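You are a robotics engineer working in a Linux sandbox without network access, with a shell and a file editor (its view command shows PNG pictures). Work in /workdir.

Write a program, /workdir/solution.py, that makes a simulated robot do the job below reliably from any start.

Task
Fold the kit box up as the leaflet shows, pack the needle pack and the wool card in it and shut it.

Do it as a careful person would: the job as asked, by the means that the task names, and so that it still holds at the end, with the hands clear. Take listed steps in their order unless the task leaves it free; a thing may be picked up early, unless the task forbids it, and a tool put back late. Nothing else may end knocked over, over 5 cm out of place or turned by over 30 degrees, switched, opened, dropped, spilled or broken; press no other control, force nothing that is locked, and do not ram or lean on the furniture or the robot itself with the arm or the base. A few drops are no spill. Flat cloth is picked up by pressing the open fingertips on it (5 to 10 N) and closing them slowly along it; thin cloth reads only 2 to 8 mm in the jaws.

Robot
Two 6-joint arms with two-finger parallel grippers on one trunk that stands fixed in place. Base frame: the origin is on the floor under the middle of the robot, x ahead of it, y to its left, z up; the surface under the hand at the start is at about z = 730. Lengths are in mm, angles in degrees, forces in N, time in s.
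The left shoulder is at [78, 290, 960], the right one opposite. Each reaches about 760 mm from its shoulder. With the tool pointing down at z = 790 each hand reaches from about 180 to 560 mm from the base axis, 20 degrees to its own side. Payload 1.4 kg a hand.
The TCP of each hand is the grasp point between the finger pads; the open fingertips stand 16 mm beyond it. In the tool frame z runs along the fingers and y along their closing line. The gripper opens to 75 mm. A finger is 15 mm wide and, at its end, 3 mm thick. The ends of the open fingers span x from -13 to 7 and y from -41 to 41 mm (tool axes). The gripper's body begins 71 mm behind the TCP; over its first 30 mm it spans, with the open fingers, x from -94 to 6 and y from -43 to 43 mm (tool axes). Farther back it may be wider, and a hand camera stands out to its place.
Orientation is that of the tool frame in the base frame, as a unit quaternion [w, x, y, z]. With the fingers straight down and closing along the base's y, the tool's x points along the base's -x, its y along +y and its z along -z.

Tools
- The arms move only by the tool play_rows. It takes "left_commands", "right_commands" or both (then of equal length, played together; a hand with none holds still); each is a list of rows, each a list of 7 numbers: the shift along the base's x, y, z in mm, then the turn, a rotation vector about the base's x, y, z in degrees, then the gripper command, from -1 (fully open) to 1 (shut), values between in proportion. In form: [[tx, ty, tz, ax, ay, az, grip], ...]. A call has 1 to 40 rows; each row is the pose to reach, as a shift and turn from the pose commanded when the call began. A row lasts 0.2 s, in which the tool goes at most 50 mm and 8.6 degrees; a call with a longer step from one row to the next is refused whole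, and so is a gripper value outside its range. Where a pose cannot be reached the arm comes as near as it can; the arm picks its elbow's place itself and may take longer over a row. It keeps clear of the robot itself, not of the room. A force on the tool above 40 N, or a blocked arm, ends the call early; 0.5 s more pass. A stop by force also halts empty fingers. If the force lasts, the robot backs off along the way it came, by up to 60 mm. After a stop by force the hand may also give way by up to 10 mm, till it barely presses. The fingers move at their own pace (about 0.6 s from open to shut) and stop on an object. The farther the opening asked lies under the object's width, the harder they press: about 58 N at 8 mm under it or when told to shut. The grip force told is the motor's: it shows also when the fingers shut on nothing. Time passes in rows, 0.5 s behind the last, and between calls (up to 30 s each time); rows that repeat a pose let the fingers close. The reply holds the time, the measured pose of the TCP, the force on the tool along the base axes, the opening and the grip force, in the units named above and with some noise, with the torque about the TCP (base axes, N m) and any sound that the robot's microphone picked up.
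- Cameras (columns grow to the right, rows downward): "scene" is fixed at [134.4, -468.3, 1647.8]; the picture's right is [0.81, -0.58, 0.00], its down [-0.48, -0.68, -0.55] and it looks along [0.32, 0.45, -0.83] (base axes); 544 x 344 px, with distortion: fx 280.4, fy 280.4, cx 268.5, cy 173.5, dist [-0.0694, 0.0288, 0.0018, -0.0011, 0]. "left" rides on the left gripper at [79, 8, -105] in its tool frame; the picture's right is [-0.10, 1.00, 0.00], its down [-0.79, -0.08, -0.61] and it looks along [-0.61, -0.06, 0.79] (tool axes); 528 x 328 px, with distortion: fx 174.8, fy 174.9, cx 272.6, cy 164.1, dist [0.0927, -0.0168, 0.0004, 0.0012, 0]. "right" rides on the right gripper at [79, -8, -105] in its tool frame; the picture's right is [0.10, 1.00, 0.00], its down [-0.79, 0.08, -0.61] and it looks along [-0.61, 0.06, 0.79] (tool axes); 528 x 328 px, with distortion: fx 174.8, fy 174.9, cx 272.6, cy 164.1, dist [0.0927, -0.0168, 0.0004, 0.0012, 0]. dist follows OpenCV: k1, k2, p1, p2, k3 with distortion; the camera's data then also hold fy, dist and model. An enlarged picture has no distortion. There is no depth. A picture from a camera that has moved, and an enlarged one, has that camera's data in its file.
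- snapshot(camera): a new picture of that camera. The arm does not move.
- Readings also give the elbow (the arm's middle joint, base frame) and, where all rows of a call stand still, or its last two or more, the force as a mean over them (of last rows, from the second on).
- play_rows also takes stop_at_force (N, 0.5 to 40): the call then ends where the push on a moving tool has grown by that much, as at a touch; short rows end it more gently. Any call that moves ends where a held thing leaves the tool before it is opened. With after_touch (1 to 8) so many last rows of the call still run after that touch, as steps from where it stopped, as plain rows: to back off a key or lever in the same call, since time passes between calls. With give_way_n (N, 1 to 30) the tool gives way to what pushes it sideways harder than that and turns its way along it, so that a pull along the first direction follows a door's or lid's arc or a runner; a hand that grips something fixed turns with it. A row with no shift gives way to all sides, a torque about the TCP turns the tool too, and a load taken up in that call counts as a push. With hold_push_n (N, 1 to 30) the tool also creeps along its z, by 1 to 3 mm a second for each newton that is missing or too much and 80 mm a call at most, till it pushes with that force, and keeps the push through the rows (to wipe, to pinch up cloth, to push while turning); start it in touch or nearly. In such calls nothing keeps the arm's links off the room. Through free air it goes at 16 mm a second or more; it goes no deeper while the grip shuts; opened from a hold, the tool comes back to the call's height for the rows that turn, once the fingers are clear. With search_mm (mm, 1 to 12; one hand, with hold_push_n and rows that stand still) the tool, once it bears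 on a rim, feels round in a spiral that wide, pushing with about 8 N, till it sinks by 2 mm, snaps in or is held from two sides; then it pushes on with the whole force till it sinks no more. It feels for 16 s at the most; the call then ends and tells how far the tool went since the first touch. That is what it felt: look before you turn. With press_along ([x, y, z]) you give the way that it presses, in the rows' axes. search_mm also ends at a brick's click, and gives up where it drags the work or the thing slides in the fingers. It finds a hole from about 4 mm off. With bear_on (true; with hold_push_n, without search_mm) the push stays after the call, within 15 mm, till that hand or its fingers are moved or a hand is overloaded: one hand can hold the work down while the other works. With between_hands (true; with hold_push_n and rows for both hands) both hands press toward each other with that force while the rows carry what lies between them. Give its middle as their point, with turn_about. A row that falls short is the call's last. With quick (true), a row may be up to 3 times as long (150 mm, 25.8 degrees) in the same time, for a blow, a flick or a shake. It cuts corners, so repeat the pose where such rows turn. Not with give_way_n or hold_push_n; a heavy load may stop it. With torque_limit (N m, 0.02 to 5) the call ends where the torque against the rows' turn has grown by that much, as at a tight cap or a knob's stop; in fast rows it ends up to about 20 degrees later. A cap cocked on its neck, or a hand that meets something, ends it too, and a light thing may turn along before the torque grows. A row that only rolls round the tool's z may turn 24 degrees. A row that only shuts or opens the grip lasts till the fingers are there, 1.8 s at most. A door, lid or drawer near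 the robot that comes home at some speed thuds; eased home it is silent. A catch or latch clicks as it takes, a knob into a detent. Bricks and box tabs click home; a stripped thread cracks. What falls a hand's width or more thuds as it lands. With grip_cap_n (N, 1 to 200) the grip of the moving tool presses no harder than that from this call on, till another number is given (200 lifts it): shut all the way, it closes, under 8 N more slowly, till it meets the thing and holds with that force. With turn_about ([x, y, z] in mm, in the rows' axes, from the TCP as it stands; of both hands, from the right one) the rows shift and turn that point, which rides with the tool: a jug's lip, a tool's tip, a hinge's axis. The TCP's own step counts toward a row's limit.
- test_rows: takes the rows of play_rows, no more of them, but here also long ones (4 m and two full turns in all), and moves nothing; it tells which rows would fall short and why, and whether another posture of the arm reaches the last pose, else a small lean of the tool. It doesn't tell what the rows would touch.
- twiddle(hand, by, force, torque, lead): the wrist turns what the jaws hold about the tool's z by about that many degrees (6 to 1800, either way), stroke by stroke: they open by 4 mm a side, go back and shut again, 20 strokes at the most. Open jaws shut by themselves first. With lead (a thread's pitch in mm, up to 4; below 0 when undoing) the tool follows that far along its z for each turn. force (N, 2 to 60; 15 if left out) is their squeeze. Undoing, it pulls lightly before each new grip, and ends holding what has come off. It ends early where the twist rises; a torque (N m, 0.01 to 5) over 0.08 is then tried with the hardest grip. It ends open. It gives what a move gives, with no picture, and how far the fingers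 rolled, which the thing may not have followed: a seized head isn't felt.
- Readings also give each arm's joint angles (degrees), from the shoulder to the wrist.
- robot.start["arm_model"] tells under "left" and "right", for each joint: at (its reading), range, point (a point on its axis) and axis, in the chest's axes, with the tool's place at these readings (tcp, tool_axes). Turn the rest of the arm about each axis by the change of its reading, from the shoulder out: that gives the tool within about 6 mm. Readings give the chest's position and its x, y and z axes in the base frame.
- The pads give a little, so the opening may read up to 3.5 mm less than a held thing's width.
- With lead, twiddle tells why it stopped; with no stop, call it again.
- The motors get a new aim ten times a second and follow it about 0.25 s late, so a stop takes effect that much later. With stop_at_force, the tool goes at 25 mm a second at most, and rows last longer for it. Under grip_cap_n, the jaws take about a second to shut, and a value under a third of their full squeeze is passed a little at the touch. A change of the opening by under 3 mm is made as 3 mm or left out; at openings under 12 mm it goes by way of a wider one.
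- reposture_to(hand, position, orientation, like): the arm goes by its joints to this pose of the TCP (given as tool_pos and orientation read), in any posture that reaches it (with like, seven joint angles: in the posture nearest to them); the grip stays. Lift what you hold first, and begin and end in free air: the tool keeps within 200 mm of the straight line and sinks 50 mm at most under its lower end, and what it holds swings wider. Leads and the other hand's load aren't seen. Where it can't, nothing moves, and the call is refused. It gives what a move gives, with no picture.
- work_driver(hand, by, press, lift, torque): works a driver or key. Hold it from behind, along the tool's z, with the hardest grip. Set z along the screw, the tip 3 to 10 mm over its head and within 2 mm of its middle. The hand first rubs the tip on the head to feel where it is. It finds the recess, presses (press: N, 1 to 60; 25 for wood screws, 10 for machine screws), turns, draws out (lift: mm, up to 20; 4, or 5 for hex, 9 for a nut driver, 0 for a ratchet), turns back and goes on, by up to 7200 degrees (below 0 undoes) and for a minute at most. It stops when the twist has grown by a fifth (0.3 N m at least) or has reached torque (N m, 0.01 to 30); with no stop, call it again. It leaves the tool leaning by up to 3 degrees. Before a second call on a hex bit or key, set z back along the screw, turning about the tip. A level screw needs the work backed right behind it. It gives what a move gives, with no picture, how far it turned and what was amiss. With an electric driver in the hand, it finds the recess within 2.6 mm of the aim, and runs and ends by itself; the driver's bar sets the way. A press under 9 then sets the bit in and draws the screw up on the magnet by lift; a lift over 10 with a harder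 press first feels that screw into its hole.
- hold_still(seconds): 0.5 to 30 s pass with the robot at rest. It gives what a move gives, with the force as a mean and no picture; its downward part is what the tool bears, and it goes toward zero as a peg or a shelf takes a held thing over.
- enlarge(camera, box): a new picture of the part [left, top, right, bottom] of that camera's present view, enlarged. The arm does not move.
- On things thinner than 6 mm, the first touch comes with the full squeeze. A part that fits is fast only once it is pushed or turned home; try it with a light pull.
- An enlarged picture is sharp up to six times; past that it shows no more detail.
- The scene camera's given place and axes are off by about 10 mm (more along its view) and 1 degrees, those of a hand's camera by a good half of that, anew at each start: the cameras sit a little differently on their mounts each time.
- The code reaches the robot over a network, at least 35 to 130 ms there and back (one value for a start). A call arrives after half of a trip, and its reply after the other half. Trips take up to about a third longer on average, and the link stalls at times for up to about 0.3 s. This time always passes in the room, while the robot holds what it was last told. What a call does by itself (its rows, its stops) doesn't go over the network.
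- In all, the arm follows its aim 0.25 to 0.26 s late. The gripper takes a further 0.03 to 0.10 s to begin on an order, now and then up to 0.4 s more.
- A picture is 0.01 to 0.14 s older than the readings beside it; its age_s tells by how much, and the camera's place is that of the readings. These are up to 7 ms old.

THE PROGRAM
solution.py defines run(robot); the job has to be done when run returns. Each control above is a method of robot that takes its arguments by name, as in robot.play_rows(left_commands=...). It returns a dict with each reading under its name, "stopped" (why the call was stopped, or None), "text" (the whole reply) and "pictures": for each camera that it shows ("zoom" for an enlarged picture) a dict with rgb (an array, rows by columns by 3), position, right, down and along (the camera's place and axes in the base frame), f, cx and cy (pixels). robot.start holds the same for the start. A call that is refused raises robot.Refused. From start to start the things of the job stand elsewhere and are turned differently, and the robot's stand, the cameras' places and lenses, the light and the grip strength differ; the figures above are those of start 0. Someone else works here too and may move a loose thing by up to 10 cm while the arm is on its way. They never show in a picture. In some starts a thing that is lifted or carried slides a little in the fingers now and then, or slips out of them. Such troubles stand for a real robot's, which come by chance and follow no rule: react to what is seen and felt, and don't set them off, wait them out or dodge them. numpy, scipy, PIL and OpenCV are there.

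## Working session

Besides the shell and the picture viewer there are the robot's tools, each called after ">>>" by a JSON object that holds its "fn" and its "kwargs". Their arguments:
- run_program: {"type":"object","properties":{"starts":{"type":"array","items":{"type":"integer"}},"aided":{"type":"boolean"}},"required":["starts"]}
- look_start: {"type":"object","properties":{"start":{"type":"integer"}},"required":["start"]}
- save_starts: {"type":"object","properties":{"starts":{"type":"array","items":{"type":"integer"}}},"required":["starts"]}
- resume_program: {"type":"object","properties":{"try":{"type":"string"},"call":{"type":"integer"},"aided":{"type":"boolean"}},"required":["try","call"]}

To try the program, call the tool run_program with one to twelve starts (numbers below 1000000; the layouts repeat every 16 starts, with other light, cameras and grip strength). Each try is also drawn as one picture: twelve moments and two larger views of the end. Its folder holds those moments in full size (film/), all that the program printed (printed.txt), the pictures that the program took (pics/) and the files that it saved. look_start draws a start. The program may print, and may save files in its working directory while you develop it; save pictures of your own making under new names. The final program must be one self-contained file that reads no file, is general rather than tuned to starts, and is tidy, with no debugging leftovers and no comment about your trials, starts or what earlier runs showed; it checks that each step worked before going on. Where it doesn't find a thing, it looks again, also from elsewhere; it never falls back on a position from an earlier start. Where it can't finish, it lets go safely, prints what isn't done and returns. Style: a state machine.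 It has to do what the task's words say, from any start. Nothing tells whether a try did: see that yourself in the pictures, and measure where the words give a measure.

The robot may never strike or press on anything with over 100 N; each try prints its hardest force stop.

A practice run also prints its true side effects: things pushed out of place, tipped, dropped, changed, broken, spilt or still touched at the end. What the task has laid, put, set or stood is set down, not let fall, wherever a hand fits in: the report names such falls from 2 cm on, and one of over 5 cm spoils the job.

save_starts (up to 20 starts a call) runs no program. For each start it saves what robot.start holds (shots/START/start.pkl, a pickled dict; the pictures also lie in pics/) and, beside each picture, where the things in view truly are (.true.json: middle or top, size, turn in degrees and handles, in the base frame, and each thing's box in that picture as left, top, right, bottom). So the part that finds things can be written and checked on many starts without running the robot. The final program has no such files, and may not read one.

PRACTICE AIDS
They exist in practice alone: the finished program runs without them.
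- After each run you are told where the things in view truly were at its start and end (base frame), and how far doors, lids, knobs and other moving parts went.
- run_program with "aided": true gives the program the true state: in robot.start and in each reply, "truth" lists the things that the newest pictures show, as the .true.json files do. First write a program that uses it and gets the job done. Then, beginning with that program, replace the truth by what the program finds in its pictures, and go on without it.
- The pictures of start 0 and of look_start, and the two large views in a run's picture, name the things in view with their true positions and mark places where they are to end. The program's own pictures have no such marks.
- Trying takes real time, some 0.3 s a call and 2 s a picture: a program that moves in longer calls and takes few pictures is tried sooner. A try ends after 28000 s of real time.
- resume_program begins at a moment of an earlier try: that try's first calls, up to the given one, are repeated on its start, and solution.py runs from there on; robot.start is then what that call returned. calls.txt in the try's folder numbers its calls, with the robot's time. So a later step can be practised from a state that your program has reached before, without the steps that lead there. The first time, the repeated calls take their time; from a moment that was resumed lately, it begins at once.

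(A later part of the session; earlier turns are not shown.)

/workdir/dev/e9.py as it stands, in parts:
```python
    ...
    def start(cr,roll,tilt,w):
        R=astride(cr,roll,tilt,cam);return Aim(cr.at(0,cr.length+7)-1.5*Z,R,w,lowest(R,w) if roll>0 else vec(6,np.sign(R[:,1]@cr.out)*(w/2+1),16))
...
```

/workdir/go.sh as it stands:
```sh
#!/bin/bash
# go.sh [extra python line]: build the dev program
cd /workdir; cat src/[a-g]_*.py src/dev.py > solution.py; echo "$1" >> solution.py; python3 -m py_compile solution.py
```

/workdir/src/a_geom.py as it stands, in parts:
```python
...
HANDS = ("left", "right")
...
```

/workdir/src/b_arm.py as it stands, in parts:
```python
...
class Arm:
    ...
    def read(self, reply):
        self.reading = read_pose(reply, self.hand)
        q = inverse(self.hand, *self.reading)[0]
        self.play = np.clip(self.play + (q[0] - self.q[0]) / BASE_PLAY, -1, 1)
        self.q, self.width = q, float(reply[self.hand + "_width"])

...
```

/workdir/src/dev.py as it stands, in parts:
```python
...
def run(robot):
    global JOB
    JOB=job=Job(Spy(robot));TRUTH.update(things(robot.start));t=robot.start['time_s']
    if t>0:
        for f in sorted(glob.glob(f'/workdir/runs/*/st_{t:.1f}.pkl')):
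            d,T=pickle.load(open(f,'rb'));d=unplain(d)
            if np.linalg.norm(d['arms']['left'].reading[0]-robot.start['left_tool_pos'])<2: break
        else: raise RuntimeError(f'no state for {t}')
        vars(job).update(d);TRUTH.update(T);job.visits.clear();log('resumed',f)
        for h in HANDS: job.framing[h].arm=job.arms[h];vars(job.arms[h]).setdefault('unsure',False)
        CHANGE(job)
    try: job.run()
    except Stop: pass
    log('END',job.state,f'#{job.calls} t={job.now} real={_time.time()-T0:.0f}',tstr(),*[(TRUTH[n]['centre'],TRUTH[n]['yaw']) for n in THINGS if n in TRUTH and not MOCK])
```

```bash
cd /workdir && cat src/f_fold.py
```

```text
# ---------------------------------------------------------------- handling the card

def astride(crease, roll, tilt, camera_side):
    """The tool with its jaws across a crease, leant out over the flap by roll and along the crease by tilt."""
    along = np.cross(Z, crease.out)
    return turn(along * roll) @ leaning(along * np.sign(along @ camera_side), tilt)


class Stroke:
    """One finger stands on the card inside a crease; the other takes the flap's edge and rolls it over.

    A low flap only comes up part of the way. A high one is then squeezed on to the peak angle.
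    """

    def __init__(self, flap, side, tilt, roll, peak, widest):
        length, start = flap.length, max(flap.angle, 0)
        self.flap, self.side, self.tilt, self.low = flap, side, tilt, start < 18
        self.load, self.cap = (23, 15) if self.low else (23, 13)
        self.foot = min(length, (64 if start < 25 else 61) - length * cosd(max(0, start - 3)), 10 + start, widest)
        roll, first = min(roll, asind((length - 9) / self.foot)), -3 if self.low else 0
        squeeze, self.way = 14 if self.low else 9, []
        for angle in np.linspace(first, roll, int((roll - first) / 7) + 2):
            rise = min(length, length * sind(start) + self.foot * sind(angle))
            span = np.sqrt(length ** 2 - rise ** 2) + self.foot * cosd(angle) + 1.5
            self.way.append(self.stand(angle, span).but(width=span - squeeze))
        self.opened = self.stand(first, min(OPEN, self.way[0].width + squeeze + 13))
        self.released = self.stand(roll, OPEN)
        self.clear = self.stand(min(roll, 25), OPEN).but(55 * Z, force=(0, 0, 0))
        self.peak, self.closing = roll + asind(rise / length), []
        if rise > length * sind(55):
            self.peak = min(peak, roll + 94 + asind((self.foot * cosd(roll) - 2.4) / length))
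            last = (self.foot * sind(self.peak) + 1.5 + 3 * sind(roll) * cosd(self.peak)) / sind(self.peak - roll)
            self.closing = [self.stand(roll, width) for width in np.linspace(self.way[-1].width, last, 3)[1:]]
        self.roll = roll

    def stand(self, roll, width):
        R, inward = astride(self.flap, -roll, self.tilt, self.side), -self.flap.out
        return Aim(self.flap.point + self.foot * inward + (CARD / 2 + 3 * sind(max(roll, 0))) * Z, R, width,
                   fingertip(R, inward, width, self.tilt), -self.load * Z)


def sweeping(flap, R, angle, moment):
    """The back of the shut fingers on a standing flap: on its edge till it is upright, and then on its face."""
    point, radius = fingertip(R, -flap.out, 7), flap.length - 11
    if angle < 90:
        point, radius = fingertip(R, -flap.out, 10) - 11 * Z, flap.length
    return Aim(flap.face(angle, radius), R, 0, point, moment / radius * flap.normal(angle))


def along_flap(flap, side, slope, depth):
    """The shut fingers on a flap of this slope, so deep from its edge."""
    return Aim(flap.at(slope, flap.length - depth), astride(flap, 90 - slope, 0, side), 0)


def pull_way(box, shift, depth, slope):
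    """Holding the inner wall, draw the front wall up against the ears."""
    way, start = [], box.angles["front wall"]
    for t in np.linspace(0, 1, 13)[1:]:
        angle = start + (90 - start) * t
        folded = box.but({"front wall": angle})
        inner, wall = folded.flap("inner wall", shift), folded.flap("front wall")
        R = astride(inner, (90 - slope) * (1 - t) - 10 * t, 0, -box.away)
        way.append(Aim(inner.point, R, 0, TIP + (inner.length - depth) * Z,
                       (0.5 + 4.3 * t) * wall.normal(angle) - 3.5 * (1 - t) * wall.radial(angle)))
    return way


def carry_way(box, shift):
    """With one open finger, bring the front wall upright and the inner wall over the ears."""
    rest, top, inner = (box.angles[name] for name in FRONT)
    way = []
    for *angles, push in ((rest, top, inner, 0), (65, top + 3, inner + 2, 1), (78, top + 8, inner + 4, 2),
                          (88, top + 15, inner + 8, 2.5), (88, top + 25, inner + 15, 3), (88, 82, inner + 25, 3.5),
                          (88, 92, 50, 4)):
        flap = box.but(dict(zip(FRONT, angles))).flap("inner wall", shift)
        R = astride(flap, 40, 0, -box.away)
        way.append(Aim(flap.face(flap.angle, 28), R, 46, fingertip(R, box.back, 48), push * flap.normal(flap.angle)))
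    return way


def lid_push(box, back_wall, lid, push=0.0, pull=0.0):
    """The shut fingertips on the outside of the lid, at these angles of the back wall and of the lid."""
    flap = box.but({"back wall": back_wall, "lid": lid}).flap("lid")
    R = astride(flap, max(114 - flap.angle, 15), 0, -box.away)
    return Aim(flap.face(flap.angle, 65), R, 0, fingertip(R, -flap.out, 5),
               push * flap.normal(flap.angle) + pull * flap.radial(flap.angle))


def cup(box, lean, depth=None, out=0.0, force=(0, 0, 0), width=13):
    """The jaws astride the top of the front wall, so that the inner finger is a ramp for the lid's flap."""
    R, depth = leaning(-box.away, lean, -box.back), depth or width * sind(lean)
    return Aim(box.place(0, -78 - out, 54 - depth), R, width, fingertip(R, -box.back, width), force)


class Folder(Mover):
    """The handgrips that fold the box. Each leaves in the model the angles that it should have made."""

    @property
    def lid_hand(self):
        return "left" if self.box.back[1] > 0 else "right"

    @property
    def front_hand(self):
        return other(self.lid_hand)

    def press(self, hand, aim, force, yielding=False):
        """Come down on the card and bear on it."""
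        self.travel(hand, aim.but(8 * Z), yielding)
        self.settle(hand, within=2)
        self.move(hand, aim.but(-3 * Z), aim.but(force=-force * Z), stride=6)

    def hold(self, hand, places, work, force):
        """Hold the box down at one of these places, as far as may be from the other hand's work."""
        arm, busy, options = self.arms[hand], np.vstack([bulk(other(hand), aim) for aim in work]), []
        for place, side, lean in product(places, range(-90, 91, 30), (0, 15, 30, 42)):
            R = leaning(heading(bearing(arm_foot(hand) - place) + side), lean)
            aim = Aim(place, R, 0, fingertip(R, X, 0, lean))
            room = arm.room([aim.but(force=-force * Z), aim.but(80 * Z)])
            if room > 3:
                walls = self.box.standing[self.box.standing[:, 2] > place[2] + 6]
                options.append((min(gap(bulk(hand, aim), busy), 60) + 0.3 * min(room, 30)
                                + 3 * min(clearance(hand, aim, walls), 8) - 0.2 * lean, aim))
        self.press(hand, best(options, "hold the box down"), force, yielding=True)

    def work(self, hand, *aims, stride=10, swing=6, **options):
        """Move one hand while the other, which holds the box down, takes up its push."""
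        hold, path = self.arms[other(hand)].aim, self.arms[hand].path(aims, stride, swing)
        counter = [hold.but(force=(*-0.7 * aim.force[:2], hold.force[2])) for aim in path]
        return self.move_both({hand: path, other(hand): counter}, stride=50, swing=9, **options)

    def slide(self, goal, load=14):
        """Bear on the card with both hands, and slide it to another place. The fingers slip by about a tenth."""
        stages, ways = [self.box.toward(goal, share) for share in np.linspace(0, 1.12, 5)], {}
        front = (-30, 0, 25) if self.box.angles["front wall"] > 10 else (-130, -90, -50, -10)
        for hand, spots in ((self.front_hand, front), (self.lid_hand, (230, 195, 160))):
            options = []
            for spot, across, side, lean in product(spots, (0, -35), range(-90, 91, 30), (0, 15, 30)):
                places = [box.place(across, spot, CARD) for box in stages]
                R = leaning(heading(bearing(arm_foot(hand) - places[2]) + side), lean)
                way = [Aim(place, R, 0, fingertip(R, X, 0, lean)) for place in places]
                room = self.arms[hand].room([aim.but(lift * Z) for aim in way[::2] for lift in (-20, 60)])
                if room > 3:
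                    free = min(clearance(hand, aim, box.standing) for aim, box in zip(way[::2], stages[::2]))
                    apart = [gap(bulk(hand, a), bulk(other(hand), b)) for a, b in zip(way, ways.get(other(hand), ()))]
                    options.append((min(room, 25) + 3 * min(free, 8) + min([50, *apart]) + 0.1 * abs(spot - 80)
                                    + 0.2 * across - 0.05 * abs(side) - 0.1 * lean, way))
            ways[hand] = best(options, "slide the box")
        for hand, way in ways.items():
            self.press(hand, way[0], load)
        pull = {hand: 0.3 * load * unit(way[-1].place - way[0].place + 1e-3 * X) for hand, way in ways.items()}
        self.move_both({hand: [aim.but(force=pull[hand] - load * Z) for aim in way[1:]] for hand, way in ways.items()},
                       stride=10)
        for _ in range(4):
            lags = {hand: (way[-1].place - self.arms[hand].place(way[-1].point)) * (1, 1, 0)
                    for hand, way in ways.items()}
            if all(lags[hand] @ unit(pull[hand]) < 4 for hand in HANDS):
                break
            for hand, lag in lags.items():
                pull[hand] += lag / max(8, np.linalg.norm(lag) / 1.2)
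            self.move_both({hand: [way[-1].but(force=pull[hand] - load * Z)] for hand, way in ways.items()})
        for arm in self.arms.values():
            arm.rest()
        self.move_both({hand: [arm.aim, arm.aim.but(20 * Z)] for hand, arm in self.arms.items()})
        self.box = goal

    def plan_stroke(self, name, hands, spots, peak, widest):
        """The hand and the stroke that fold a crease farthest within the arms' limits."""
        options = []
        for spot in spots:
            flap = self.box.flap(name, spot)
            along = np.cross(Z, flap.out)
            others = self.box.standing[np.linalg.norm(np.cross(self.box.standing - flap.point, along), axis=1) > 58]
            rolls = (45, 39, 33, 28) if flap.angle >= 27 else (33, 28)
            for hand, facing, tilt, roll in product(hands, (1, -1), (0, 15, 28), rolls):
                arm, stroke = self.arms[hand], Stroke(flap, facing * along, tilt, roll, peak, widest)
                loaded = [stroke.opened, stroke.way[len(stroke.way) // 2], stroke.way[-1], stroke.released]
                free = [stroke.opened.but(55 * Z, force=(0, 0, 0)), stroke.clear]
                if stroke.closing and stroke.roll > peak - 95:
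                    continue
                if min(arm.joints(aim)[1] for aim in loaded + free) > 0:
                    loaded = [arm.bearable(aim) for aim in loaded]
                    room, load = arm.room(loaded + free), min(-aim.force[2] for aim in loaded)
                    free_way = min(clearance(hand, aim, others) for aim in (stroke.opened, stroke.released))
                    options.append((8 * min(room, 4) + 0.1 * min(room, 20) + stroke.roll + 0.5 * stroke.peak
                                    - 0.2 * tilt + 2 * load + 2 * min(free_way, 5), (hand, stroke)))
        return best(options, f"fold the {name}")

    def stroke(self, name, hands, spots, peak, widest=np.inf):
        """Fold a level crease by one stroke. Gives the hand."""
        hand, stroke = self.plan_stroke(name, hands, spots, peak, widest)
        arm = self.arms[hand]
        opened, *way, released = [arm.bearable(aim) for aim in (stroke.opened, *stroke.way, stroke.released)]
        if stroke.low:
            opened, way[0] = (aim.about(aim.point * (1, 0, 1)) for aim in (opened, way[0]))
        self.park(other(hand))
        self.approach(hand, opened.but(6 * Z, force=(0, 0, 0)), within=1.2)
        self.move(hand, opened.but(-3 * Z, force=(0, 0, 0)), opened.but(force=opened.force / 3), stride=9)
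        parts = [([opened], stroke.cap), *[(way[max(i, 0):i + 2], stroke.cap) for i in range(-1, len(way), 2)],
                 *[([arm.bearable(aim)], 24) for aim in stroke.closing]]
        if all(self.move(hand, *aims, swing=8, grip_cap_n=cap) for aims, cap in parts):
            self.wait(3 if stroke.closing else 0.5)
            self.move(hand, released.but(force=0.55 * released.force))
            self.move(hand, released.but(force=-2 * Z))
        self.move(hand, released.but(8 * Z, force=(0, 0, 0)), stroke.clear)
        self.box = self.box.but({name: max(self.box.angles[name], springback(stroke.peak))})
        return hand

    def sweep_side(self, name, force):
        """Turn a half raised side over onto the floor and press it there, so that it springs back upright."""
        box, options = self.box, []
        for hand, along, facing, tilt in product(HANDS, (-25, 0, 25), (1, -1), (0, 12, 24)):
            arm, flap = self.arms[hand], box.flap(name, along * box.back)
            R = astride(flap, 0, tilt, facing * box.back)
            way = [sweeping(flap, R, angle, min(4 * (angle - flap.angle), 35 + 1.65 * angle))
                   for angle in np.linspace(flap.angle, 140, 14)]
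            before = way[0].but(14 * flap.out)
            pressed = sweeping(flap, R, 148, 0).but(force=-force * (Z + 0.22 * flap.out))
            if min(arm.joints(aim)[1] for aim in (before.but(50 * Z), pressed)) > 3:
                pressed = arm.bearable(pressed)
                score = min(arm.room([before, *way[::4], pressed]), 12) - 3 * pressed.force[2] - 0.3 * tilt
                options.append((score + 0.05 * along * (1 if hand == self.lid_hand else -1),
                                (hand, flap, before, way, pressed)))
        hand, flap, before, way, pressed = best(options, f"fold the {name}")
        self.travel(hand, self.above(hand, before))
        self.hold(other(hand), [box.place(0, -150 if hand == self.lid_hand else 160, CARD)], way[::4], 12)
        self.approach(hand, before)
        if all(self.move(hand, *part, stride=10) for part in (way[:5], way[5:10], way[10:], [pressed])):
            self.wait(4)
            self.box = box.but({name: 90, **{ear: -22 for ear in CREASES if PANELS[ear][0] == name}})
        back = [sweeping(flap, before.R, angle, 3 * (angle - 88)) for angle in (140, 125, 110, 95, 88)]
        self.move(hand, *back, back[-1].but(14 * flap.out), stride=15)
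        self.lift(hand, 40)
        self.lift(other(hand), 40)
        return hand

    def ear_way(self, hand, name, peak):
        """The poses that take an ear from above and turn it in, with the camera on the side that suits the arm."""
        side, start = PANELS[name][0], self.box.angles[name]
        box = self.box.but({side: np.clip(self.box.angles[side], 80, 89)})
        crease, axis = box.crease(name), box.crease(side).radial(box.angles[side])
        options = []
        for ahead, (facing, radius) in product(range(0, 61, 10), ((-1, 43), (1, 47))):
            way = [Aim(crease.at(angle, radius) + 6 * axis, tool_axes(-axis, facing * crease.radial(angle)), 0)
                   for angle in np.linspace(start + ahead, peak, 16)]
            aside = max(0, crease.length * sind(ahead) - 22)
            way.insert(0, way[0].but(-aside * crease.normal(start + ahead), width=min(40 + ahead, OPEN)))
            options.append((min(self.arms[hand].room(way), 4), way))
        return best(options, f"fold the {name}")

    def fold_ear(self, hand, name, peak):
        way = self.ear_way(hand, name, peak)
        self.approach(hand, way[0].but(-28 * way[0].R[:, 2]))
        self.move(hand, way[0], stride=14)
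        self.move(hand, way[1].but(width=12))
        if self.grip(hand, 0, cap=30) > 1:
            self.move(hand, *way[1:], swing=8)
            self.wait(5)
            turned = [np.linalg.norm(rotvec(aim.R @ way[-1].R.T)) for aim in way]
            self.move(hand, *[aim for aim, angle in zip(way[:0:-1], turned[:0:-1]) if angle < 68], swing=8)
            self.box = self.box.but({name: springback(peak)})
        self.let_go(hand, 20, 35)

    def pull_front(self, hand):
        """Take the lifted inner wall by its faces, and with it bend the front wall up."""
        box, arm, shift = self.box, self.arms[hand], -20 * self.box.away
        flap = box.flap("inner wall", shift)
        slope = min(flap.angle + 30, 90)
        edge, along = flap.face(flap.angle, flap.length), flap.radial(slope)
        overlap = min(max(20 - flap.length + (edge - flap.point) @ along, 15), (edge[2] - TABLE - 2) / sind(slope))
        half = overlap * np.tan(np.radians(slope - flap.angle)) / 2
        first = along_flap(flap, -box.away, slope, 0).but(place=edge - overlap * along + half * flap.normal(slope),
                                                          width=2 * half + 22)
        before = first.but((overlap + 8) * along)
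        self.travel(hand, self.above(hand, before))
        self.hold(other(hand), [box.place(x, 45, CARD) for x in (-15, 0, 15)], pull_way(box, shift, 20, slope), 15)
        self.approach(hand, before)
        self.move(hand, first, stride=12)
        self.settle(hand, within=1.2)
        if self.grip(hand, 0, cap=20) > 1:
            depth = overlap
            if arm.width < 5:
                depth = np.clip(flap.length - (arm.place()[2] - flap.point[2]) / sind(slope), overlap - 4, overlap + 12)
            self.move(hand, along_flap(flap, -box.away, slope, depth), stride=10, grip_cap_n=200)
            way = pull_way(box, shift, depth, slope)
            for part in (way[:4], way[4:8], way[8:]):
                self.move(hand, *part, stride=12)
            self.wait(4)
            self.move(hand, *[aim.but(force=aim.force * k) for aim, k in zip(way[10:5:-1], (0.7, 0.5, 0.3, 0.1, 0))])
            self.box = box.but({"front wall": 49, "inner wall": 26})
        self.let_go(hand, 36)
        self.lift(other(hand), 70)

    def bend_wall_top(self, hand):
        """Clamp the inner wall and the wall top together, and bend the crease below them."""
        box = self.box
        wall, slope = box.flap("front wall", -5 * box.away), box.angles["front wall"] + box.angles["wall top"]
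        slope += 0.87 * box.angles["inner wall"]

        def clamp(angle, width=0, down=0):
            R = astride(wall, 90 - angle, 15, -box.away)
            return Aim(wall.at(wall.angle, wall.length), R, width, TIP - Z, -down * Z)

        before = clamp(slope, 28).but(66 * wall.radial(slope))
        way = [clamp(angle, down=4) for angle in np.linspace(slope, wall.angle + 81, 4)[1:]]
        self.travel(hand, self.above(hand, before))
        self.hold(other(hand), [box.place(0, 170, CARD)], way, 15)
        self.approach(hand, before)
        self.move(hand, clamp(slope, 28), stride=15)
        self.settle(hand, within=1.2)
        if self.grip(hand, 0, cap=40) > 1:
            for aim in way:
                self.move(hand, aim)
            self.wait(2)
            self.move(hand, clamp(wall.angle + 51, down=1))
            self.box = box.but({"front wall": wall.angle - 7, "wall top": 41, "inner wall": 16})
        self.let_go(hand, 26, 65)
        self.lift(other(hand), 40)

    def lock_front(self, hand):
        """Carry the inner wall over the ears, and squeeze it against the front wall."""
        box, shift = self.box, -20 * self.box.away
        way, wall = carry_way(box, shift), box.flap("front wall", shift)

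        def squeeze(height, width, lean=0, push=0.0, down=0.0):
            R = astride(wall, lean, 0, -box.away)
            return Aim(wall.face(90, height - CARD / 2), R, width, fingertip(R, -box.back, width),
                       push * box.back - down * Z)

        before = way[0].but(-15 * box.back)
        self.travel(hand, self.above(hand, before))
        self.hold(other(hand), [box.place(x, 50, CARD) for x in (-15, 0, 15)], [*way, squeeze(12, 20)], 16)
        self.approach(hand, before)
        for aim in way:
            self.work(hand, aim)
        for step in ((32, 50, 28, 4.5), (30, 47, 15, 4.5), (24, 43, 4, 4), (17, 37, 0, 3), (12, 29, 0, 2)):
            self.work(hand, squeeze(*step, 1.5), grip_cap_n=25)
        self.work(hand, squeeze(11, 20, push=2))
        self.work(hand, squeeze(11, 10, push=1).but(width=0), grip_cap_n=200)
        self.work(hand, squeeze(9, 10, push=1, down=3).but(width=0), grip_cap_n=5)
        self.wait(1)
        self.work(hand, squeeze(11, 10).but(width=30), grip_cap_n=200)
        self.box = box.but(LOCKED)
        self.let_go(hand, 30, 65)
        self.lift(other(hand), 70)

    def press_wall_top(self, hand, across):
        self.press(hand, Aim(self.box.place(across, -73, 55), leaning(-self.box.away, 0), 0), 12)
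        self.wait(1)
        self.lift(hand)

    def lift_lid(self, hand):
        """Raise the lid by its near wing, so that the back wall's crease begins to give."""
        box, name, way = self.box, self.box.pair("lid wing")[1], []
        start, lid = box.angles["back wall"], box.angles["lid"]
        for angle in np.linspace(start, 44, 8):
            raised = box.but({"back wall": angle, "lid": lid + min((angle - start) / 2, 8), name: 90})
            flap = raised.flap("lid")
            along, normal = flap.radial(flap.angle), flap.normal(flap.angle)
            way.append(Aim(raised.crease(name).point + 10 * along + 22 * normal,
                           tool_axes(-normal * cosd(22) - along * sind(22), along), 0))
        before = way[0].but(-32 * way[0].R[:, 2], width=26)
        self.travel(hand, self.above(hand, before))
        self.hold(other(hand), [box.place(x, -35, CARD) for x in (-15, 0, 15, 30)], way, 12)
        self.approach(hand, before)
        self.move(hand, way[0].but(width=26))
        if self.grip(hand, 0, cap=30) > 1:
            self.move(hand, *way)
            self.wait(2)
            self.move(hand, *way[6:2:-1])
            self.box = box.but({"back wall": 12})
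        self.let_go(hand, 22, 45)
        self.lift(other(hand), 70)

    def sweep_lid(self, hand):
        """With the back of the shut fingers under the lid's end, bend the back wall upright."""
        box, way = self.box, []
        start, lid = box.angles["back wall"], box.angles["lid"]
        R = astride(box.flap("lid"), 48, 0, -box.away)
        for angle in np.linspace(start, 91, 8):
            flap = box.but({"back wall": angle, "lid": lid + min(9, (angle - start) / 3)}).flap("lid", -15 * box.away)
            force = (min((angle - start) / 20, 1.3) * flap.normal(flap.angle)
                     - np.clip((55 - flap.angle) / 10, 0, 2) * flap.radial(flap.angle))
            way.append(Aim(flap.face(flap.angle, 143) - 20 * flap.radial(max(62, flap.angle)), R, 0,
                           fingertip(R, -box.back, 6), force))
        before = way[0].but(25 * box.back, force=(0, 0, 0))
        self.travel(hand, self.above(hand, before))
        self.hold(other(hand), [box.place(x, -10, CARD) for x in (-15, 0, 15)], way, 12)
        self.approach(hand, before)
        self.work(hand, *way, stride=25)
        self.wait(4)
        self.work(hand, *[aim.but(force=0.3 * aim.force) for aim in way[:1:-1]], stride=25)
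        self.move(hand, self.arms[hand].aim.but(40 * box.back, force=(0, 0, 0)))
        self.box = box.but({"back wall": 42})
        self.lift(other(hand), 70)

    def shut_lid(self, hand):
        """Push the lid over while the other hand holds the front wall and leads the flap in behind it."""
        box, guide = self.box, other(hand)
        rest, lid = box.angles["back wall"] + 4, box.angles["lid"]
        first = lid_push(box, rest, lid)

        def step(aim, lean, down):
            counter = 1.2 * box.back - down * Z - 0.8 * aim.force * (1, 1, 0)
            self.move_both({hand: [aim], guide: [cup(box, lean, force=counter)]}, stride=12)

        self.travel(hand, first.but(30 * box.back - 70 * first.R[:, 2]))
        self.move(hand, first.but(30 * box.back))
        self.travel(guide, cup(box, 42, 5.7, 12))
        self.settle(guide, hand, within=1.2)
        self.move(guide, cup(box, 42, 5.7, -2.5), stride=8, grip_cap_n=200)
        self.move(guide, cup(box, 42, 10, -2))
        self.move(guide, cup(box, 42, force=1.2 * box.back - 10 * Z))
        self.move(hand, first)
        for wall, angle, push, pull, lean, down in (
                (62, 3, 0.7, 0, 42, 10), (88, 12, 1.9, 0, 42, 10), (90, 25, 2, 0.6, 42, 10), (90, 38, 2, 1.1, 42, 10),
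                (90, 50, 2.2, 1.2, 42, 7), (90, 62, 2.6, 1.2, 42, 7), (90, 63, 3.5, 1, 32, 5), (90, 66, 7, 1, 20, 4),
                (90, 72, 13, 0, 20, 3), (90, 78, 13, -1, 23, 2), (90, 82, 11, -1, 28, 2), (90, 84, 6, -1, 47, 0)):
            step(lid_push(box, max(wall, rest), max(angle, lid), push, pull), lean, down)
        ramp = self.arms[guide].aim
        self.move(guide, ramp.but(-35 * ramp.R[:, 2], force=(0, 0, 0)))
        self.move(hand, lid_push(box, 90, 89, 6))
        self.wait(2)
        self.box = box.but({"back wall": 89, "lid": 92, "lid flap": 86})
        self.lift(hand, 50)
```

```bash
cd /workdir && cat src/g_job.py; tail -n 2 solution.py
```

```text
# ---------------------------------------------------------------- the job

LOOKOUTS = [(300, 180), (330, 430), (420, 120), (450, 350)]   # x, and y toward the hand's own side
SLOTS = {"wool card": -19, "needle pack": 36}                  # from the floor's middle toward the back wall

# state: what it achieves, how often it may run, and the creases that it works on
STATES = {
    "find_blank": ("finding the blank", 4, []),
    "calibrate": ("calibrating the arms on the blank", 4, []),
    "find_things": ("finding the needle pack and the wool card", 3, []),
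    "make_room": ("making room for the blank", 8, []),
    "sides": ("folding the sides up", 24, ["left side", "right side"]),
    "ears": ("folding the ears in", 10, [name for name in CREASES if name.endswith("ear")]),
    "front_wall": ("folding the front wall up", 14, ["front wall", "inner wall"]),
    "wall_top": ("folding the wall top over", 5, ["front wall", "inner wall"]),
    "inner_wall": ("locking the inner wall", 8, ["front wall", "inner wall"]),
    "lid_creases": ("folding the wings and the flap of the lid", 32, ["left lid wing", "right lid wing", "lid flap"]),
    "back_wall": ("folding the back wall up", 10, ["back wall", "lid"]),
    "pack": ("packing the box", 10, ["back wall"]),
    "shut": ("shutting the lid", 7, ["back wall", "lid"]),
}


def footprint(name, patch):
    """Discs (x, y, radius) that cover a thing."""
    length, width = THINGS[name][:2]
    return vec(*[(*(patch.place + t * length * heading(patch.heading))[:2], width / 2)
                 for t in np.linspace(-0.4, 0.4, 5)])


def takings(name, patch):
    """The poses that take a thing across its width, each with a mark for how upright it is."""
    width = THINGS[name][1]
    for flip, lean, roll in product((0, 180), (0, 10, 20, 30), (0, -8, 8, -16, 16)):
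        side, raised = heading(patch.heading + flip), 4 + 6 * sind(lean) + 0.6 * width * abs(sind(roll))
        yield (-0.25 * lean - abs(roll), side,
               Aim(patch.place + raised * Z, turn(side * roll) @ leaning(side, lean), min(width + 24, OPEN)))


class Job(Folder):
    """The state machine. A state does one step, measures the result, and names the state to go on with."""

    def __init__(self, robot):
        super().__init__(robot)
        self.state, self.visits, self.shaken = "find_blank", Counter(), False
        self.calibration, self.survey = None, []
        self.loose, self.packed = {}, set()

    def run(self):
        while self.state and self.visits[self.state] < STATES[self.state][1]:
            self.visits[self.state] += 1
            try:
                if self.shaken and STATES[self.state][2]:
                    self.look(self.front_hand if "front wall" in STATES[self.state][2] else self.lid_hand,
                              STATES[self.state][2])
                self.state, self.shaken = getattr(self, self.state)(), False
            except (Trouble, self.robot.Refused) as trouble:
                print(f"While {STATES[self.state][0]}: {trouble}.")
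                self.shaken = True
                self.stand_clear()
        self.stand_clear()
        if self.state:
            print("Not done:", ", ".join(STATES[state][0] for state in list(STATES)[list(STATES).index(self.state):]))
        else:
            print("The box is folded, packed and shut.")

    def stand_clear(self):
        """Let go of the card, and take both hands out of the way."""
        for hand in HANDS:
            arm = self.arms[hand]
            try:
                if self.box and clearance(hand, Aim(*arm.pose(), arm.width, np.zeros(3)), self.box.cloud) < 10:
                    arm.rest()
                    self.let_go(hand, min(arm.width + 15, OPEN), 50)
                self.park(hand)
            except (Trouble, self.robot.Refused) as trouble:
                print(f"While standing clear: {trouble}.")

    def angle(self, name):
        return self.box.angles[name]

    def survey_picture(self, hand, aim):
        self.travel(hand, aim)
        self.survey.append(self.picture(hand))
        return self.survey[-1]

    def measure_table(self, views):
        self.table_edge, self.far_limit = find_table_edge(views, self.box), self.box.cloud[:, 0].max() + 25

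    def find_blank(self):
        self.box, views = None, []
        for x, y in LOOKOUTS:
            for hand, sign in zip(HANDS, (1, -1)):
                views.append(self.survey_picture(hand, Aim(vec(x, sign * y, 970), leaning(-X, 10), OPEN)))
            self.calibration = Calibration(self.arms, find_blank(views))
            if sum(self.calibration.add(view) for view in views):
                self.calibration.solve()
                self.box = self.calibration.box
                self.measure_table(views)
                return "calibrate"
        raise Trouble("the blank is not in sight")

    def calibration_poses(self, hand, count):
        """Poses that show much of the blank and differ as much as they can in their joint angles."""
        aims = [aim for along, distance in product((-90, 50, 190), (250, 330))
                for aim in self.viewpoints(hand, self.box.place(0, along), distance)]
        aims = [aim for aim, (_, shown) in zip(aims, self.foresee(hand, Fit([], self.box), aims)) if shown > 170]
        if len(aims) < count:
            raise Trouble("the blank cannot be seen from enough sides")
        joints = vec(*[self.arms[hand].joints(aim)[0] for aim in aims])
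        joints /= joints.std(0)
        chosen = [np.argmin(np.linalg.norm(joints - joints.mean(0), axis=1))]
        while len(chosen) < count:
            chosen.append(np.argmax(cdist(joints, joints[chosen]).min(1)))
        return [aims[i] for i in chosen[:1] + sorted(chosen[1:], key=lambda i: joints[i, 5])]

    def calibrate(self):
        calibration, views = self.calibration, []
        for hand in HANDS:
            self.park(other(hand))
            for index, aim in enumerate(self.calibration_poses(hand, 9)):
                views.append(self.survey_picture(hand, aim))
                if calibration.add(views[-1]) and index < 2:
                    calibration.solve()
            calibration.apexes[hand] = views[-1], find_apexes(views[-9:])
        misses = calibration.solve()
        self.box = calibration.box
        good = Counter(view.arm.hand for (view, _, _), miss in zip(calibration.sightings, misses) if miss < 4)
        if min(good[hand] for hand in HANDS) < max(6, 0.4 * len(misses) - 1):
            return "find_blank"
        self.measure_table(views)
        return "find_things"

    def find_things(self):
        for name in THINGS:
            patches = [patch for view in self.survey for patch in view.find(name) if patch.whole or patch.cut]
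            patches.sort(key=lambda patch: (not patch.whole, -patch.area))
            self.locate(name, [patch.place for patch in patches[:3]])
        self.look(self.lid_hand)
        return "make_room"

    def overlook(self, spot):
        """A picture of a spot on the table, from as nearly above it as a hand gets."""
        hand = "left" if spot[1] > 0 else "right"
        aims = self.viewpoints(hand, spot, 260) or self.viewpoints(hand, spot * (0.8, 0.9, 1), 330)
        self.travel(hand, best([(-(aim.R @ GAZE)[2], aim) for aim in aims], "look at the table"))
        return self.picture(hand)

    def locate(self, name, hints):
        """Find a loose thing: first at the places hinted at, then all along the table."""
        for spot in [*hints, *[vec(x, y, TABLE) for x in (450, 560, 330) for y in (250, -250, 450, -450, 50)]]:
            for _ in range(3):
                patches = [patch for patch in self.overlook(spot).find(name) if patch.whole or patch.cut]
                if not patches:
                    break
                patch = max(patches, key=lambda patch: (patch.whole, patch.area))
                if patch.whole:
                    self.loose[name] = patch
                    return patch
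                spot = patch.place
        raise Trouble(f"the {name} is not in sight")

    def space(self, at, discs=None):
        """How far the card would be from the loose things, or from other discs, if the box lay elsewhere."""
        if discs is None:
            discs = np.vstack([footprint(name, patch) for name, patch in self.loose.items()])
        card = (self.box.rim[0] - self.box.place(0, 0)) @ turn(Z * (self.box.yaw - at.yaw)) + (at.x, at.y, 0)
        return np.min(cdist(discs[:, :2], card[:, :2]) - discs[:, 2:])

    def take_up(self, hand, name, pick):
        """Grip a thing. False if the jaws do not hold it."""
        _, width, height, _ = THINGS[name]
        self.park(other(hand))
        self.approach(hand, pick.but((height + 12) * Z))
        self.move(hand, pick, stride=12)
        self.settle(hand, within=1.5)
        return height - 6 < self.grip(hand, 0, cap=22) < width + 6

    def set_free(self, hand, name):
        arm = self.arms[hand]
        self.move(hand, arm.aim.but(width=min(max(arm.width, THINGS[name][1]) + 9, OPEN)))
        self.lift(hand, 60)

    def plan_shove(self, name, lane):
        """The hand, the grip and the shortest shift over bare table that get a thing out of the blank's lane."""
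        patch, cells = self.loose[name], GRID[..., :2].reshape(-1, 2)
        discs = footprint(name, patch)
        bare = from_above(self.survey, "table") > 0.5 + 0.2 * from_above(self.survey, "open")
        taken = cells[~bare.ravel() & (cdist(cells, discs[:, :2]).min(1) > discs[0, 2] + 55)]
        hand, farthest = "left" if patch.place[1] > 0 else "right", max(self.far_limit - 30 - max(discs[:, 0]), 0)
        for shift in sorted((vec(*step, 0) for step in product(range(-240, 241, 20), repeat=2)), key=np.linalg.norm):
            if (self.space(lane, discs + shift) > 42 and shift[0] <= farthest
                    and min(cdist(discs[:, :2] + t * shift[:2], taken).min() for t in (0.5, 1)) > discs[0, 2] + 25):
                options = [(mark, (hand, pick, shift)) for mark, _, pick in takings(name, patch)
                           if self.arms[hand].room([pick.but(way + up * Z) for way in (0, shift) for up in (0, 60)]) > 6]
                if options:
                    return best(options, f"shift the {name}")

    def make_room(self):
        sign = np.sign(self.box.back[1])
        lane = Box(max(self.table_edge + 105, 385), -15 * sign, 90 - 87 * sign)
        for name, patch in self.loose.items():
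            plan = self.space(lane, footprint(name, patch)) < 27 and self.plan_shove(name, lane)
            if plan and self.visits["make_room"] < 6:
                hand, pick, shift = plan
                if self.take_up(hand, name, pick):
                    self.move(hand, pick.but(shift, width=0), stride=12)
                self.set_free(hand, name)
                self.locate(name, [patch.place + shift, patch.place])
                return "make_room"
        return "sides"

    def arrange(self, *shifts, x=405, least=None):
        """Slide the box to where the hands work best, as far as the table and the loose things allow.

        That is at x, and by one of the shifts from the middle toward the lid's side; the farther from those, the
        nearer to the robot, down to the least x. True if the box was moved.
        """
        box, sign, options = self.box, np.sign(self.box.back[1]), []
        x, least = min(x, self.far_limit - 140), least or max(self.table_edge + 105, 375)
        for y, nearer, turned in product(range(-200, 201, 10), (0, 20, 40), (0, -7, 7, -14, 14)):
            off = min(abs(y - sign * shift) for shift in shifts)
            goal = Box(max(least, x - off / 2 - nearer), y, 90 - 87 * sign + turned, box.angles)
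            cost = off + 1.5 * nearer + 8 * abs(turned) + 0.2 * abs(y - box.y) + 6 * max(0, 35 - self.space(goal))
            options.append((cost, goal))
        for _, goal in sorted(options, key=lambda option: option[0]):
            offs = vec(goal.x - box.x, goal.y - box.y, wrapped(goal.yaw - box.yaw))
            if np.all(abs(offs) < vec(18, 40, 6) / (1 + self.shaken)):
                return False
            if min(self.space(box.toward(goal, t)) for t in np.linspace(0, 1, 9)) > min(12, self.space(box) - 1):
                self.slide(goal)
                self.look(self.lid_hand)
                return True
        return False

    def arrange_for(self, name, *shifts):
        """Slide the box to where a flap on its far side is in reach, or one on its near side lies on the table."""
        if (self.box.middle(name) - self.box.place(0, 0)) @ self.box.away > 0:
            return self.arrange(*shifts, x=390, least=max(self.table_edge + 55, 340))
        x = np.clip(self.table_edge + 160, 400, 475)
        return self.arrange(*shifts, x=x, least=x)

    def sides(self):
        low = [name for name in self.box.pair("side") if self.angle(name) < 85]
        if not low:
            return "ears"
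        name = low[0]
        if self.arrange_for(name, 120, -120):
            pass
        elif self.angle(name) < 45:
            self.look(self.stroke(name, HANDS, [along * self.box.back for along in (-25, 0, 25)], 130), [name])
        else:
            hand = self.sweep_side(name, 25 if self.angle(name) > 75 else 23)
            self.look(hand, [name], [ear for ear in CREASES if PANELS[ear][0] == name])
        return "sides"

    def fold_ears(self, hand, names, holding_places):
        peaks = {name: 157 + 7 * (self.angle(name) > 60) for name in names}
        ways = [self.ear_way(hand, name, peaks[name]) for name in names]
        self.travel(hand, self.above(hand, ways[0][0]))
        self.hold(other(hand), holding_places, sum(ways, []), 10)
        for name in names:
            self.fold_ear(hand, name, peaks[name])
        self.lift(other(hand), 40)
        self.look(hand, names, self.box.pair("side"))

    def ears(self):
        for hand, end, shift, holding in ((self.lid_hand, "back", 50, -140), (self.front_hand, "front", -50, 190)):
            names = [name for name in self.box.pair(f"{end} ear") if self.angle(name) < 85]
            if names:
                if not self.arrange(shift):
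                    self.fold_ears(hand, names, [self.box.place(0, holding, CARD)])
                return "ears"
        return "sides" if min(map(self.angle, self.box.pair("side"))) < 80 else "front_wall"

    def front_wall(self):
        hand = self.front_hand
        if self.angle("front wall") > 35:
            return "wall_top"
        if self.arrange(-50):
            pass
        elif self.angle("front wall") + self.angle("inner wall") > 18:
            self.pull_front(hand)
            self.look(hand, ["front wall", "inner wall"])
        else:
            self.stroke("inner wall", [hand], [-20 * self.box.away], 160, widest=8)
            self.look(hand, ["inner wall"])
        return "front_wall"

    def wall_top(self):
        self.bend_wall_top(self.front_hand)
        self.look(self.front_hand, ["front wall", "inner wall"], ["wall top"])
        return "inner_wall" if self.angle("wall top") + self.angle("inner wall") > 42 else "wall_top"

    def inner_wall(self):
        hand, clicks = self.front_hand, self.clicks
        if self.angle("front wall") < 78:
            self.lock_front(hand)
            self.look(hand, ["front wall"])
        if self.angle("front wall") < 78:
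            self.box = self.box.but({"wall top": 50, "inner wall": 45})
            self.look(hand, ["front wall", "inner wall"], ["wall top"])
            return "inner_wall"
        for across in (0, -45, 45):
            if across == 0 or self.clicks < clicks + 2:
                self.press_wall_top(hand, across)
        self.box = self.box.but(LOCKED)
        self.look(hand, ["front wall"], [*self.box.pair("side"), *self.box.pair("back ear")])
        return "lid_creases" if self.angle("front wall") > 83 else "inner_wall"

    def lid_creases(self):
        hand, low = self.lid_hand, [name for name in self.box.pair("lid wing") if self.angle(name) < 86]
        if low:
            if not self.arrange_for(low[0], -50):
                self.look(self.stroke(low[0], [hand], [-10 * self.box.back], 167), low[:1])
        elif self.angle("lid flap") >= 62:
            return "back_wall"
        elif not self.arrange(-30):
            self.stroke("lid flap", [hand], [-15 * self.box.away], 128 + 6 * (self.angle("lid flap") > 54))
            self.look(hand, ["lid flap"])
        return "lid_creases"

    def back_wall(self):
        hand, ears = self.lid_hand, self.box.pair("back ear")
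        if self.angle("back wall") > 33:
            return "pack"
        sprung, flat = [name for name in ears if self.angle(name) < 82], self.angle("back wall") < 5
        if flat and self.arrange(30 if sprung else -30):
            pass
        elif flat and sprung:
            self.fold_ears(hand, sprung, [self.box.place(0, -71, 55)])
        elif self.angle("back wall") < 8:
            self.lift_lid(hand)
            self.look(hand, ["back wall"], ["lid"])
        else:
            self.sweep_lid(hand)
            self.look(hand, ["back wall"], ["lid"])
        return "back_wall"

    def plan_transfer(self, name, patch):
        """The hand, and its poses that take a thing and set it in its slot."""
        box, options = self.box, []
        shift = box.place(0, SLOTS[name], CARD) - patch.place
        for hand, (mark, side, pick) in product(HANDS, takings(name, patch)):
            put = pick.but(shift, R=turn(Z * (bearing(-box.away) - bearing(side))) @ pick.R, width=THINGS[name][1] + 8)
            room = self.arms[hand].room([pick, pick.but(40 * Z), put, put.but(75 * Z)])
            if room > 2:
                space = min(clearance(hand, aim, box.standing) for aim in (pick, put, put.but(75 * Z)))
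                options.append((2 * min(room, 12) + 1.5 * min(space, 4) + mark, (hand, pick, put)))
        return best(options, f"put the {name} in")

    def transfer(self, name):
        """Put a thing in its slot. Gives the hand."""
        hand, pick, put = self.plan_transfer(name, self.locate(name, [self.loose[name].place]))
        length, _, height, _ = THINGS[name]
        if self.take_up(hand, name, pick):
            axis = unit(pick.R[:, 0] * (1, 1, 0))
            self.carrying = [pick.R.T @ (pick.place + t * length * axis + 6 * Z - pick.tcp) for t in (-0.5, 0, 0.5)]
            try:
                self.approach(hand, self.above(hand, put.but(width=0)), within=1.5)
                self.move(hand, put.but(10 * Z, width=0), put.but(-2 * Z, width=0), stride=12)
            except Trouble:
                if self.arms[hand].width > height - 6:
                    self.travel(hand, pick.but(width=0))
            self.carrying = []
        self.set_free(hand, name)
        return hand

    def lies_inside(self, name):
        """Whether a thing lies lengthwise on the floor of the box."""
        box = self.box
        for patch in self.overlook(box.place(0, SLOTS[name])).find(name, TABLE + CARD):
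            offset = patch.place - box.place(0, SLOTS[name])
            if (abs(offset @ box.away) < 28 and abs(offset @ box.back) < 18
                    and abs(sind(patch.heading - box.yaw)) < 0.3):
                return True
        return False

    def pack(self):
        for name in SLOTS:
            if name not in self.packed:
                self.look(self.transfer(name))
                if self.lies_inside(name):
                    self.packed.add(name)
                return "pack"
        return "shut"

    def shut(self):
        if self.angle("back wall") > 82 and self.angle("back wall") + self.angle("lid") > 173:
            return None
        self.shut_lid(self.lid_hand)
        self.look(self.front_hand, ["back wall", "lid"])
        return "shut"


def run(robot):
    Job(robot).run()
    log('END',job.state,f'#{job.calls} t={job.now} real={_time.time()-T0:.0f}',tstr(),*[(TRUTH[n]['centre'],TRUTH[n]['yaw']) for n in THINGS if n in TRUTH and not MOCK])
STOP_AT='lid_creases'
```

>>> {"fn": "resume_program", "kwargs": {"try": "072_start15", "call": 500, "aided": true}}

```text
start 15: the program crashed; ended at 1006 s after 0 calls; force stops 1, the hardest at 40 N; side effects: none; picture: runs/073_start15/film.png
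truly, at the start (base frame, mm): kit box middle [443.0, 50.0, 731.0], turned -23.0 degrees; needle pack middle [490.0, -221.0, 740.0], turned -45.0 degrees; kit box inside top [443.0, 52.0, 733.0], turned -23.0 degrees; wool card middle [515.0, 435.0, 739.0], turned -1.0 degrees; kit box left back ear middle [379.0, 187.0, 731.0], turned to 0.0 degrees (shut 90.0, open 0.0); kit box left lid wing middle [427.0, 276.0, 731.0], turned to 0.0 degrees (shut 90.0, open 0.0); kit box back wall middle [482.0, 144.0, 731.0], turned to -0.0 degrees (shut 90.0, open 0.0); kit box left side middle [339.0, 93.0, 731.0], turned to -0.0 degrees (shut 90.0, open 0.0); kit box lid middle [520.0, 234.0, 731.0], turned to 0.0 degrees (shut 90.0, open 0.0); kit box left front ear middle [300.0, -1.0, 731.0], turned to -0.0 degrees (shut 90.0, open 0.0); kit box inner wall middle [381.0, -97.0, 731.0], turned to -0.0 degrees (shut 90.0, open 0.0); kit box wall top middle [392.0, -71.0, 731.0], turned to -0.0 degrees (shut 90.0, open 0.0); kit box front wall middle [403.0, -44.0, 731.0], turned to -0.0 degrees (shut 90.0, open 0.0); kit box lid flap middle [556.0, 319.0, 731.0], turned to 0.0 degrees (shut 90.0, open 0.0); kit box right back ear middle [585.0, 100.0, 731.0], turned to 0.0 degrees (shut 90.0, open 0.0); kit box right lid wing middle [615.0, 197.0, 731.0], turned to 0.0 degrees (shut 90.0, open 0.0)
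truly, at the end (base frame, mm): kit box middle [397.0, -19.0, 732.0], turned 2.0 degrees; needle pack middle [490.0, -300.0, 740.0], turned -45.0 degrees; kit box inside top [397.0, -17.0, 733.0], turned 2.0 degrees; wool card middle [515.0, 435.0, 739.0], turned -1.0 degrees; kit box left front ear middle [342.0, -94.0, 759.0], turned to 92.0 degrees (shut 90.0, open 0.0); kit box left side middle [309.0, -23.0, 757.0], turned to 86.6 degrees (shut 90.0, open 0.0); kit box right front ear middle [459.0, -89.0, 759.0], turned to 91.4 degrees (shut 90.0, open 0.0); kit box right side middle [485.0, -15.0, 757.0], turned to 86.8 degrees (shut 90.0, open 0.0); kit box left back ear middle [335.0, 51.0, 759.0], turned to 91.4 degrees (shut 90.0, open 0.0); kit box right back ear middle [454.0, 56.0, 759.0], turned to 91.5 degrees (shut 90.0, open 0.0); kit box front wall middle [402.0, -121.0, 732.0], turned to 0.4 degrees (shut 90.0, open 0.0); kit box back wall middle [393.0, 83.0, 732.0], turned to -0.4 degrees (shut 90.0, open 0.0); kit box wall top middle [403.0, -150.0, 732.0], turned to -0.3 degrees (shut 90.0, open 0.0); kit box inner wall middle [404.0, -178.0, 732.0], turned to 0.3 degrees (shut 90.0, open 0.0); kit box lid middle [389.0, 180.0, 731.0], turned to 0.3 degrees (shut 90.0, open 0.0); kit box left lid wing middle [288.0, 179.0, 732.0], turned to 0.4 degrees (shut 90.0, open 0.0)
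truly, parts that move: kit box left back ear turns from 90 (shut) to 0 (open) degrees: 0 at the start, -36.9 to 156.6 on the way, 91.4 at the end; kit box left lid wing turns from 90 (shut) to 0 (open) degrees: 0 at the start, 0 to 0.5 on the way, 0.4 at the end; kit box back wall turns from 90 (shut) to 0 (open) degrees: -0 at the start, -2 to 0.6 on the way, -0.4 at the end; kit box left side turns from 90 (shut) to 0 (open) degrees: -0 at the start, -0 to 151.2 on the way, 86.6 at the end; kit box lid turns from 90 (shut) to 0 (open) degrees: 0 at the start, -0.3 to 2.1 on the way, 0.3 at the end; kit box left front ear turns from 90 (shut) to 0 (open) degrees: -0 at the start, -36.6 to 157.1 on the way, 92 at the end; kit box inner wall turns from 90 (shut) to 0 (open) degrees: -0 at the start, -0 to 1.1 on the way, 0.3 at the end; kit box wall top turns from 90 (shut) to 0 (open) degrees: -0 at the start, -0.5 to 0.6 on the way, -0.3 at the end
Traceback (most recent call last):
  File "solution.py", line 2030, in run
    else: raise RuntimeError(f'no state for {t}')
          ^^^^^^^^^^^^^^^^^^^^^^^^^^^^^^^^^^^^^^^
RuntimeError: no state for 1006.1
```

```bash
cd /workdir && python3 - <<'E'
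s=open('src/dev.py').read()
s=s.replace("""for f in sorted(glob.glob(f'/workdir/runs/*/st_{t:.1f}.pkl')):
""","""for f in sorted([f for f in glob.glob('/workdir/runs/*/st_*.pkl') if abs(float(f.split('st_')[-1][:-4])-t)<1.5],key=lambda f:(round(abs(float(f.split('st_')[-1][:-4])-t),1),f)):
""").replace("""if np.linalg.norm(d['arms']['left'].reading[0]-robot.start['left_tool_pos'])<2: break""","""if max(np.linalg.norm(d['arms'][h].reading[0]-robot.start[h+'_tool_pos']) for h in HANDS)<2: break""")
open('src/dev.py','w').write(s)
E
./go.sh "STOP_AT='lid_creases'"; ls runs/072_start15 | grep st_; sed -n 497,502p runs/072_start15/calls.txt | cut -c1-150
```

```text
st_1006.0.pkl
st_163.7.pkl
st_200.3.pkl
st_238.9.pkl
st_269.6.pkl
st_298.0.pkl
st_331.0.pkl
st_362.4.pkl
st_391.3.pkl
st_446.6.pkl
st_485.1.pkl
st_515.6.pkl
st_546.2.pkl
st_580.0.pkl
st_609.8.pkl
st_641.1.pkl
st_678.1.pkl
st_733.8.pkl
st_778.8.pkl
st_873.2.pkl
st_912.2.pkl
497 1003.5 s play_rows
498 1003.6 s snapshot
499 1006.0 s play_rows
500 1006.1 s snapshot
```

>>> {"fn": "resume_program", "kwargs": {"try": "072_start15", "call": 500, "aided": true}}

```text
start 15: the program ran to its end; ended at 1932 s after 539 calls; force stops 3, the hardest at 40 N; side effects: none; picture: runs/074_start15/film.png
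truly, at the start (base frame, mm): kit box middle [443.0, 50.0, 731.0], turned -23.0 degrees; needle pack middle [490.0, -221.0, 740.0], turned -45.0 degrees; kit box inside top [443.0, 52.0, 733.0], turned -23.0 degrees; wool card middle [515.0, 435.0, 739.0], turned -1.0 degrees; kit box left back ear middle [379.0, 187.0, 731.0], turned to 0.0 degrees (shut 90.0, open 0.0); kit box left lid wing middle [427.0, 276.0, 731.0], turned to 0.0 degrees (shut 90.0, open 0.0); kit box back wall middle [482.0, 144.0, 731.0], turned to -0.0 degrees (shut 90.0, open 0.0); kit box left side middle [339.0, 93.0, 731.0], turned to -0.0 degrees (shut 90.0, open 0.0); kit box lid middle [520.0, 234.0, 731.0], turned to 0.0 degrees (shut 90.0, open 0.0); kit box left front ear middle [300.0, -1.0, 731.0], turned to -0.0 degrees (shut 90.0, open 0.0); kit box inner wall middle [381.0, -97.0, 731.0], turned to -0.0 degrees (shut 90.0, open 0.0); kit box wall top middle [392.0, -71.0, 731.0], turned to -0.0 degrees (shut 90.0, open 0.0); kit box front wall middle [403.0, -44.0, 731.0], turned to -0.0 degrees (shut 90.0, open 0.0); kit box lid flap middle [556.0, 319.0, 731.0], turned to 0.0 degrees (shut 90.0, open 0.0); kit box right back ear middle [585.0, 100.0, 731.0], turned to 0.0 degrees (shut 90.0, open 0.0); kit box right lid wing middle [615.0, 197.0, 731.0], turned to 0.0 degrees (shut 90.0, open 0.0)
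truly, at the end (base frame, mm): kit box middle [385.0, 134.0, 731.0], turned 2.0 degrees; needle pack middle [490.0, -300.0, 740.0], turned -45.0 degrees; kit box inside top [385.0, 136.0, 733.0], turned 2.0 degrees; wool card middle [516.0, 436.0, 739.0], turned -1.0 degrees; kit box lid flap middle [373.0, 426.0, 732.0], turned to 0.4 degrees (shut 90.0, open 0.0); kit box left lid wing middle [275.0, 333.0, 732.0], turned to 0.4 degrees (shut 90.0, open 0.0); kit box lid middle [377.0, 334.0, 732.0], turned to -0.0 degrees (shut 90.0, open 0.0); kit box right lid wing middle [478.0, 341.0, 732.0], turned to 0.3 degrees (shut 90.0, open 0.0); kit box left back ear middle [323.0, 207.0, 758.0], turned to 86.7 degrees (shut 90.0, open 0.0); kit box back wall middle [381.0, 237.0, 732.0], turned to 0.0 degrees (shut 90.0, open 0.0); kit box right back ear middle [441.0, 210.0, 758.0], turned to 89.8 degrees (shut 90.0, open 0.0); thread reel middle [577.0, -490.0, 751.0], turned -90.0 degrees; kit box left side middle [298.0, 131.0, 757.0], turned to 88.2 degrees (shut 90.0, open 0.0); yellow t-shirt middle [465.0, -760.0, 732.0], its own corners (two of the hem, then the upper outer ends) [[283.0, -895.0, 732.0], [283.0, -626.0, 735.0], [553.0, -551.0, 733.0], [553.0, -969.0, 733.0]], the middle of its top edge [626.0, -760.0, 732.0], 100% lying open
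truly, parts that move: kit box left back ear turns from 90 (shut) to 0 (open) degrees: 0 at the start, 0 to 91.4 on the way, 86.7 at the end; kit box left lid wing turns from 90 (shut) to 0 (open) degrees: 0 at the start, 0 to 0.4 on the way, 0.4 at the end; kit box back wall turns from 90 (shut) to 0 (open) degrees: -0 at the start, -1.6 to 11.6 on the way, 0 at the end; kit box left side turns from 90 (shut) to 0 (open) degrees: -0 at the start, -0 to 89.9 on the way, 88.2 at the end; kit box lid turns from 90 (shut) to 0 (open) degrees: 0 at the start, -0.8 to 4.5 on the way, -0 at the end; kit box left front ear turns from 90 (shut) to 0 (open) degrees: -0 at the start, -0 to 106.5 on the way, 88.7 at the end; kit box inner wall turns from 90 (shut) to 0 (open) degrees: -0 at the start, -0 to 123.2 on the way, 71.8 at the end; kit box wall top turns from 90 (shut) to 0 (open) degrees: -0 at the start, -1 to 69.6 on the way, 13 at the end
While locking the inner wall: the left hand was stopped on its way.
While locking the inner wall: the box does not show as it should.
Not done: locking the inner wall, folding the wings and the flap of the lid, folding the back wall up, packing the box, shutting the lid
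```

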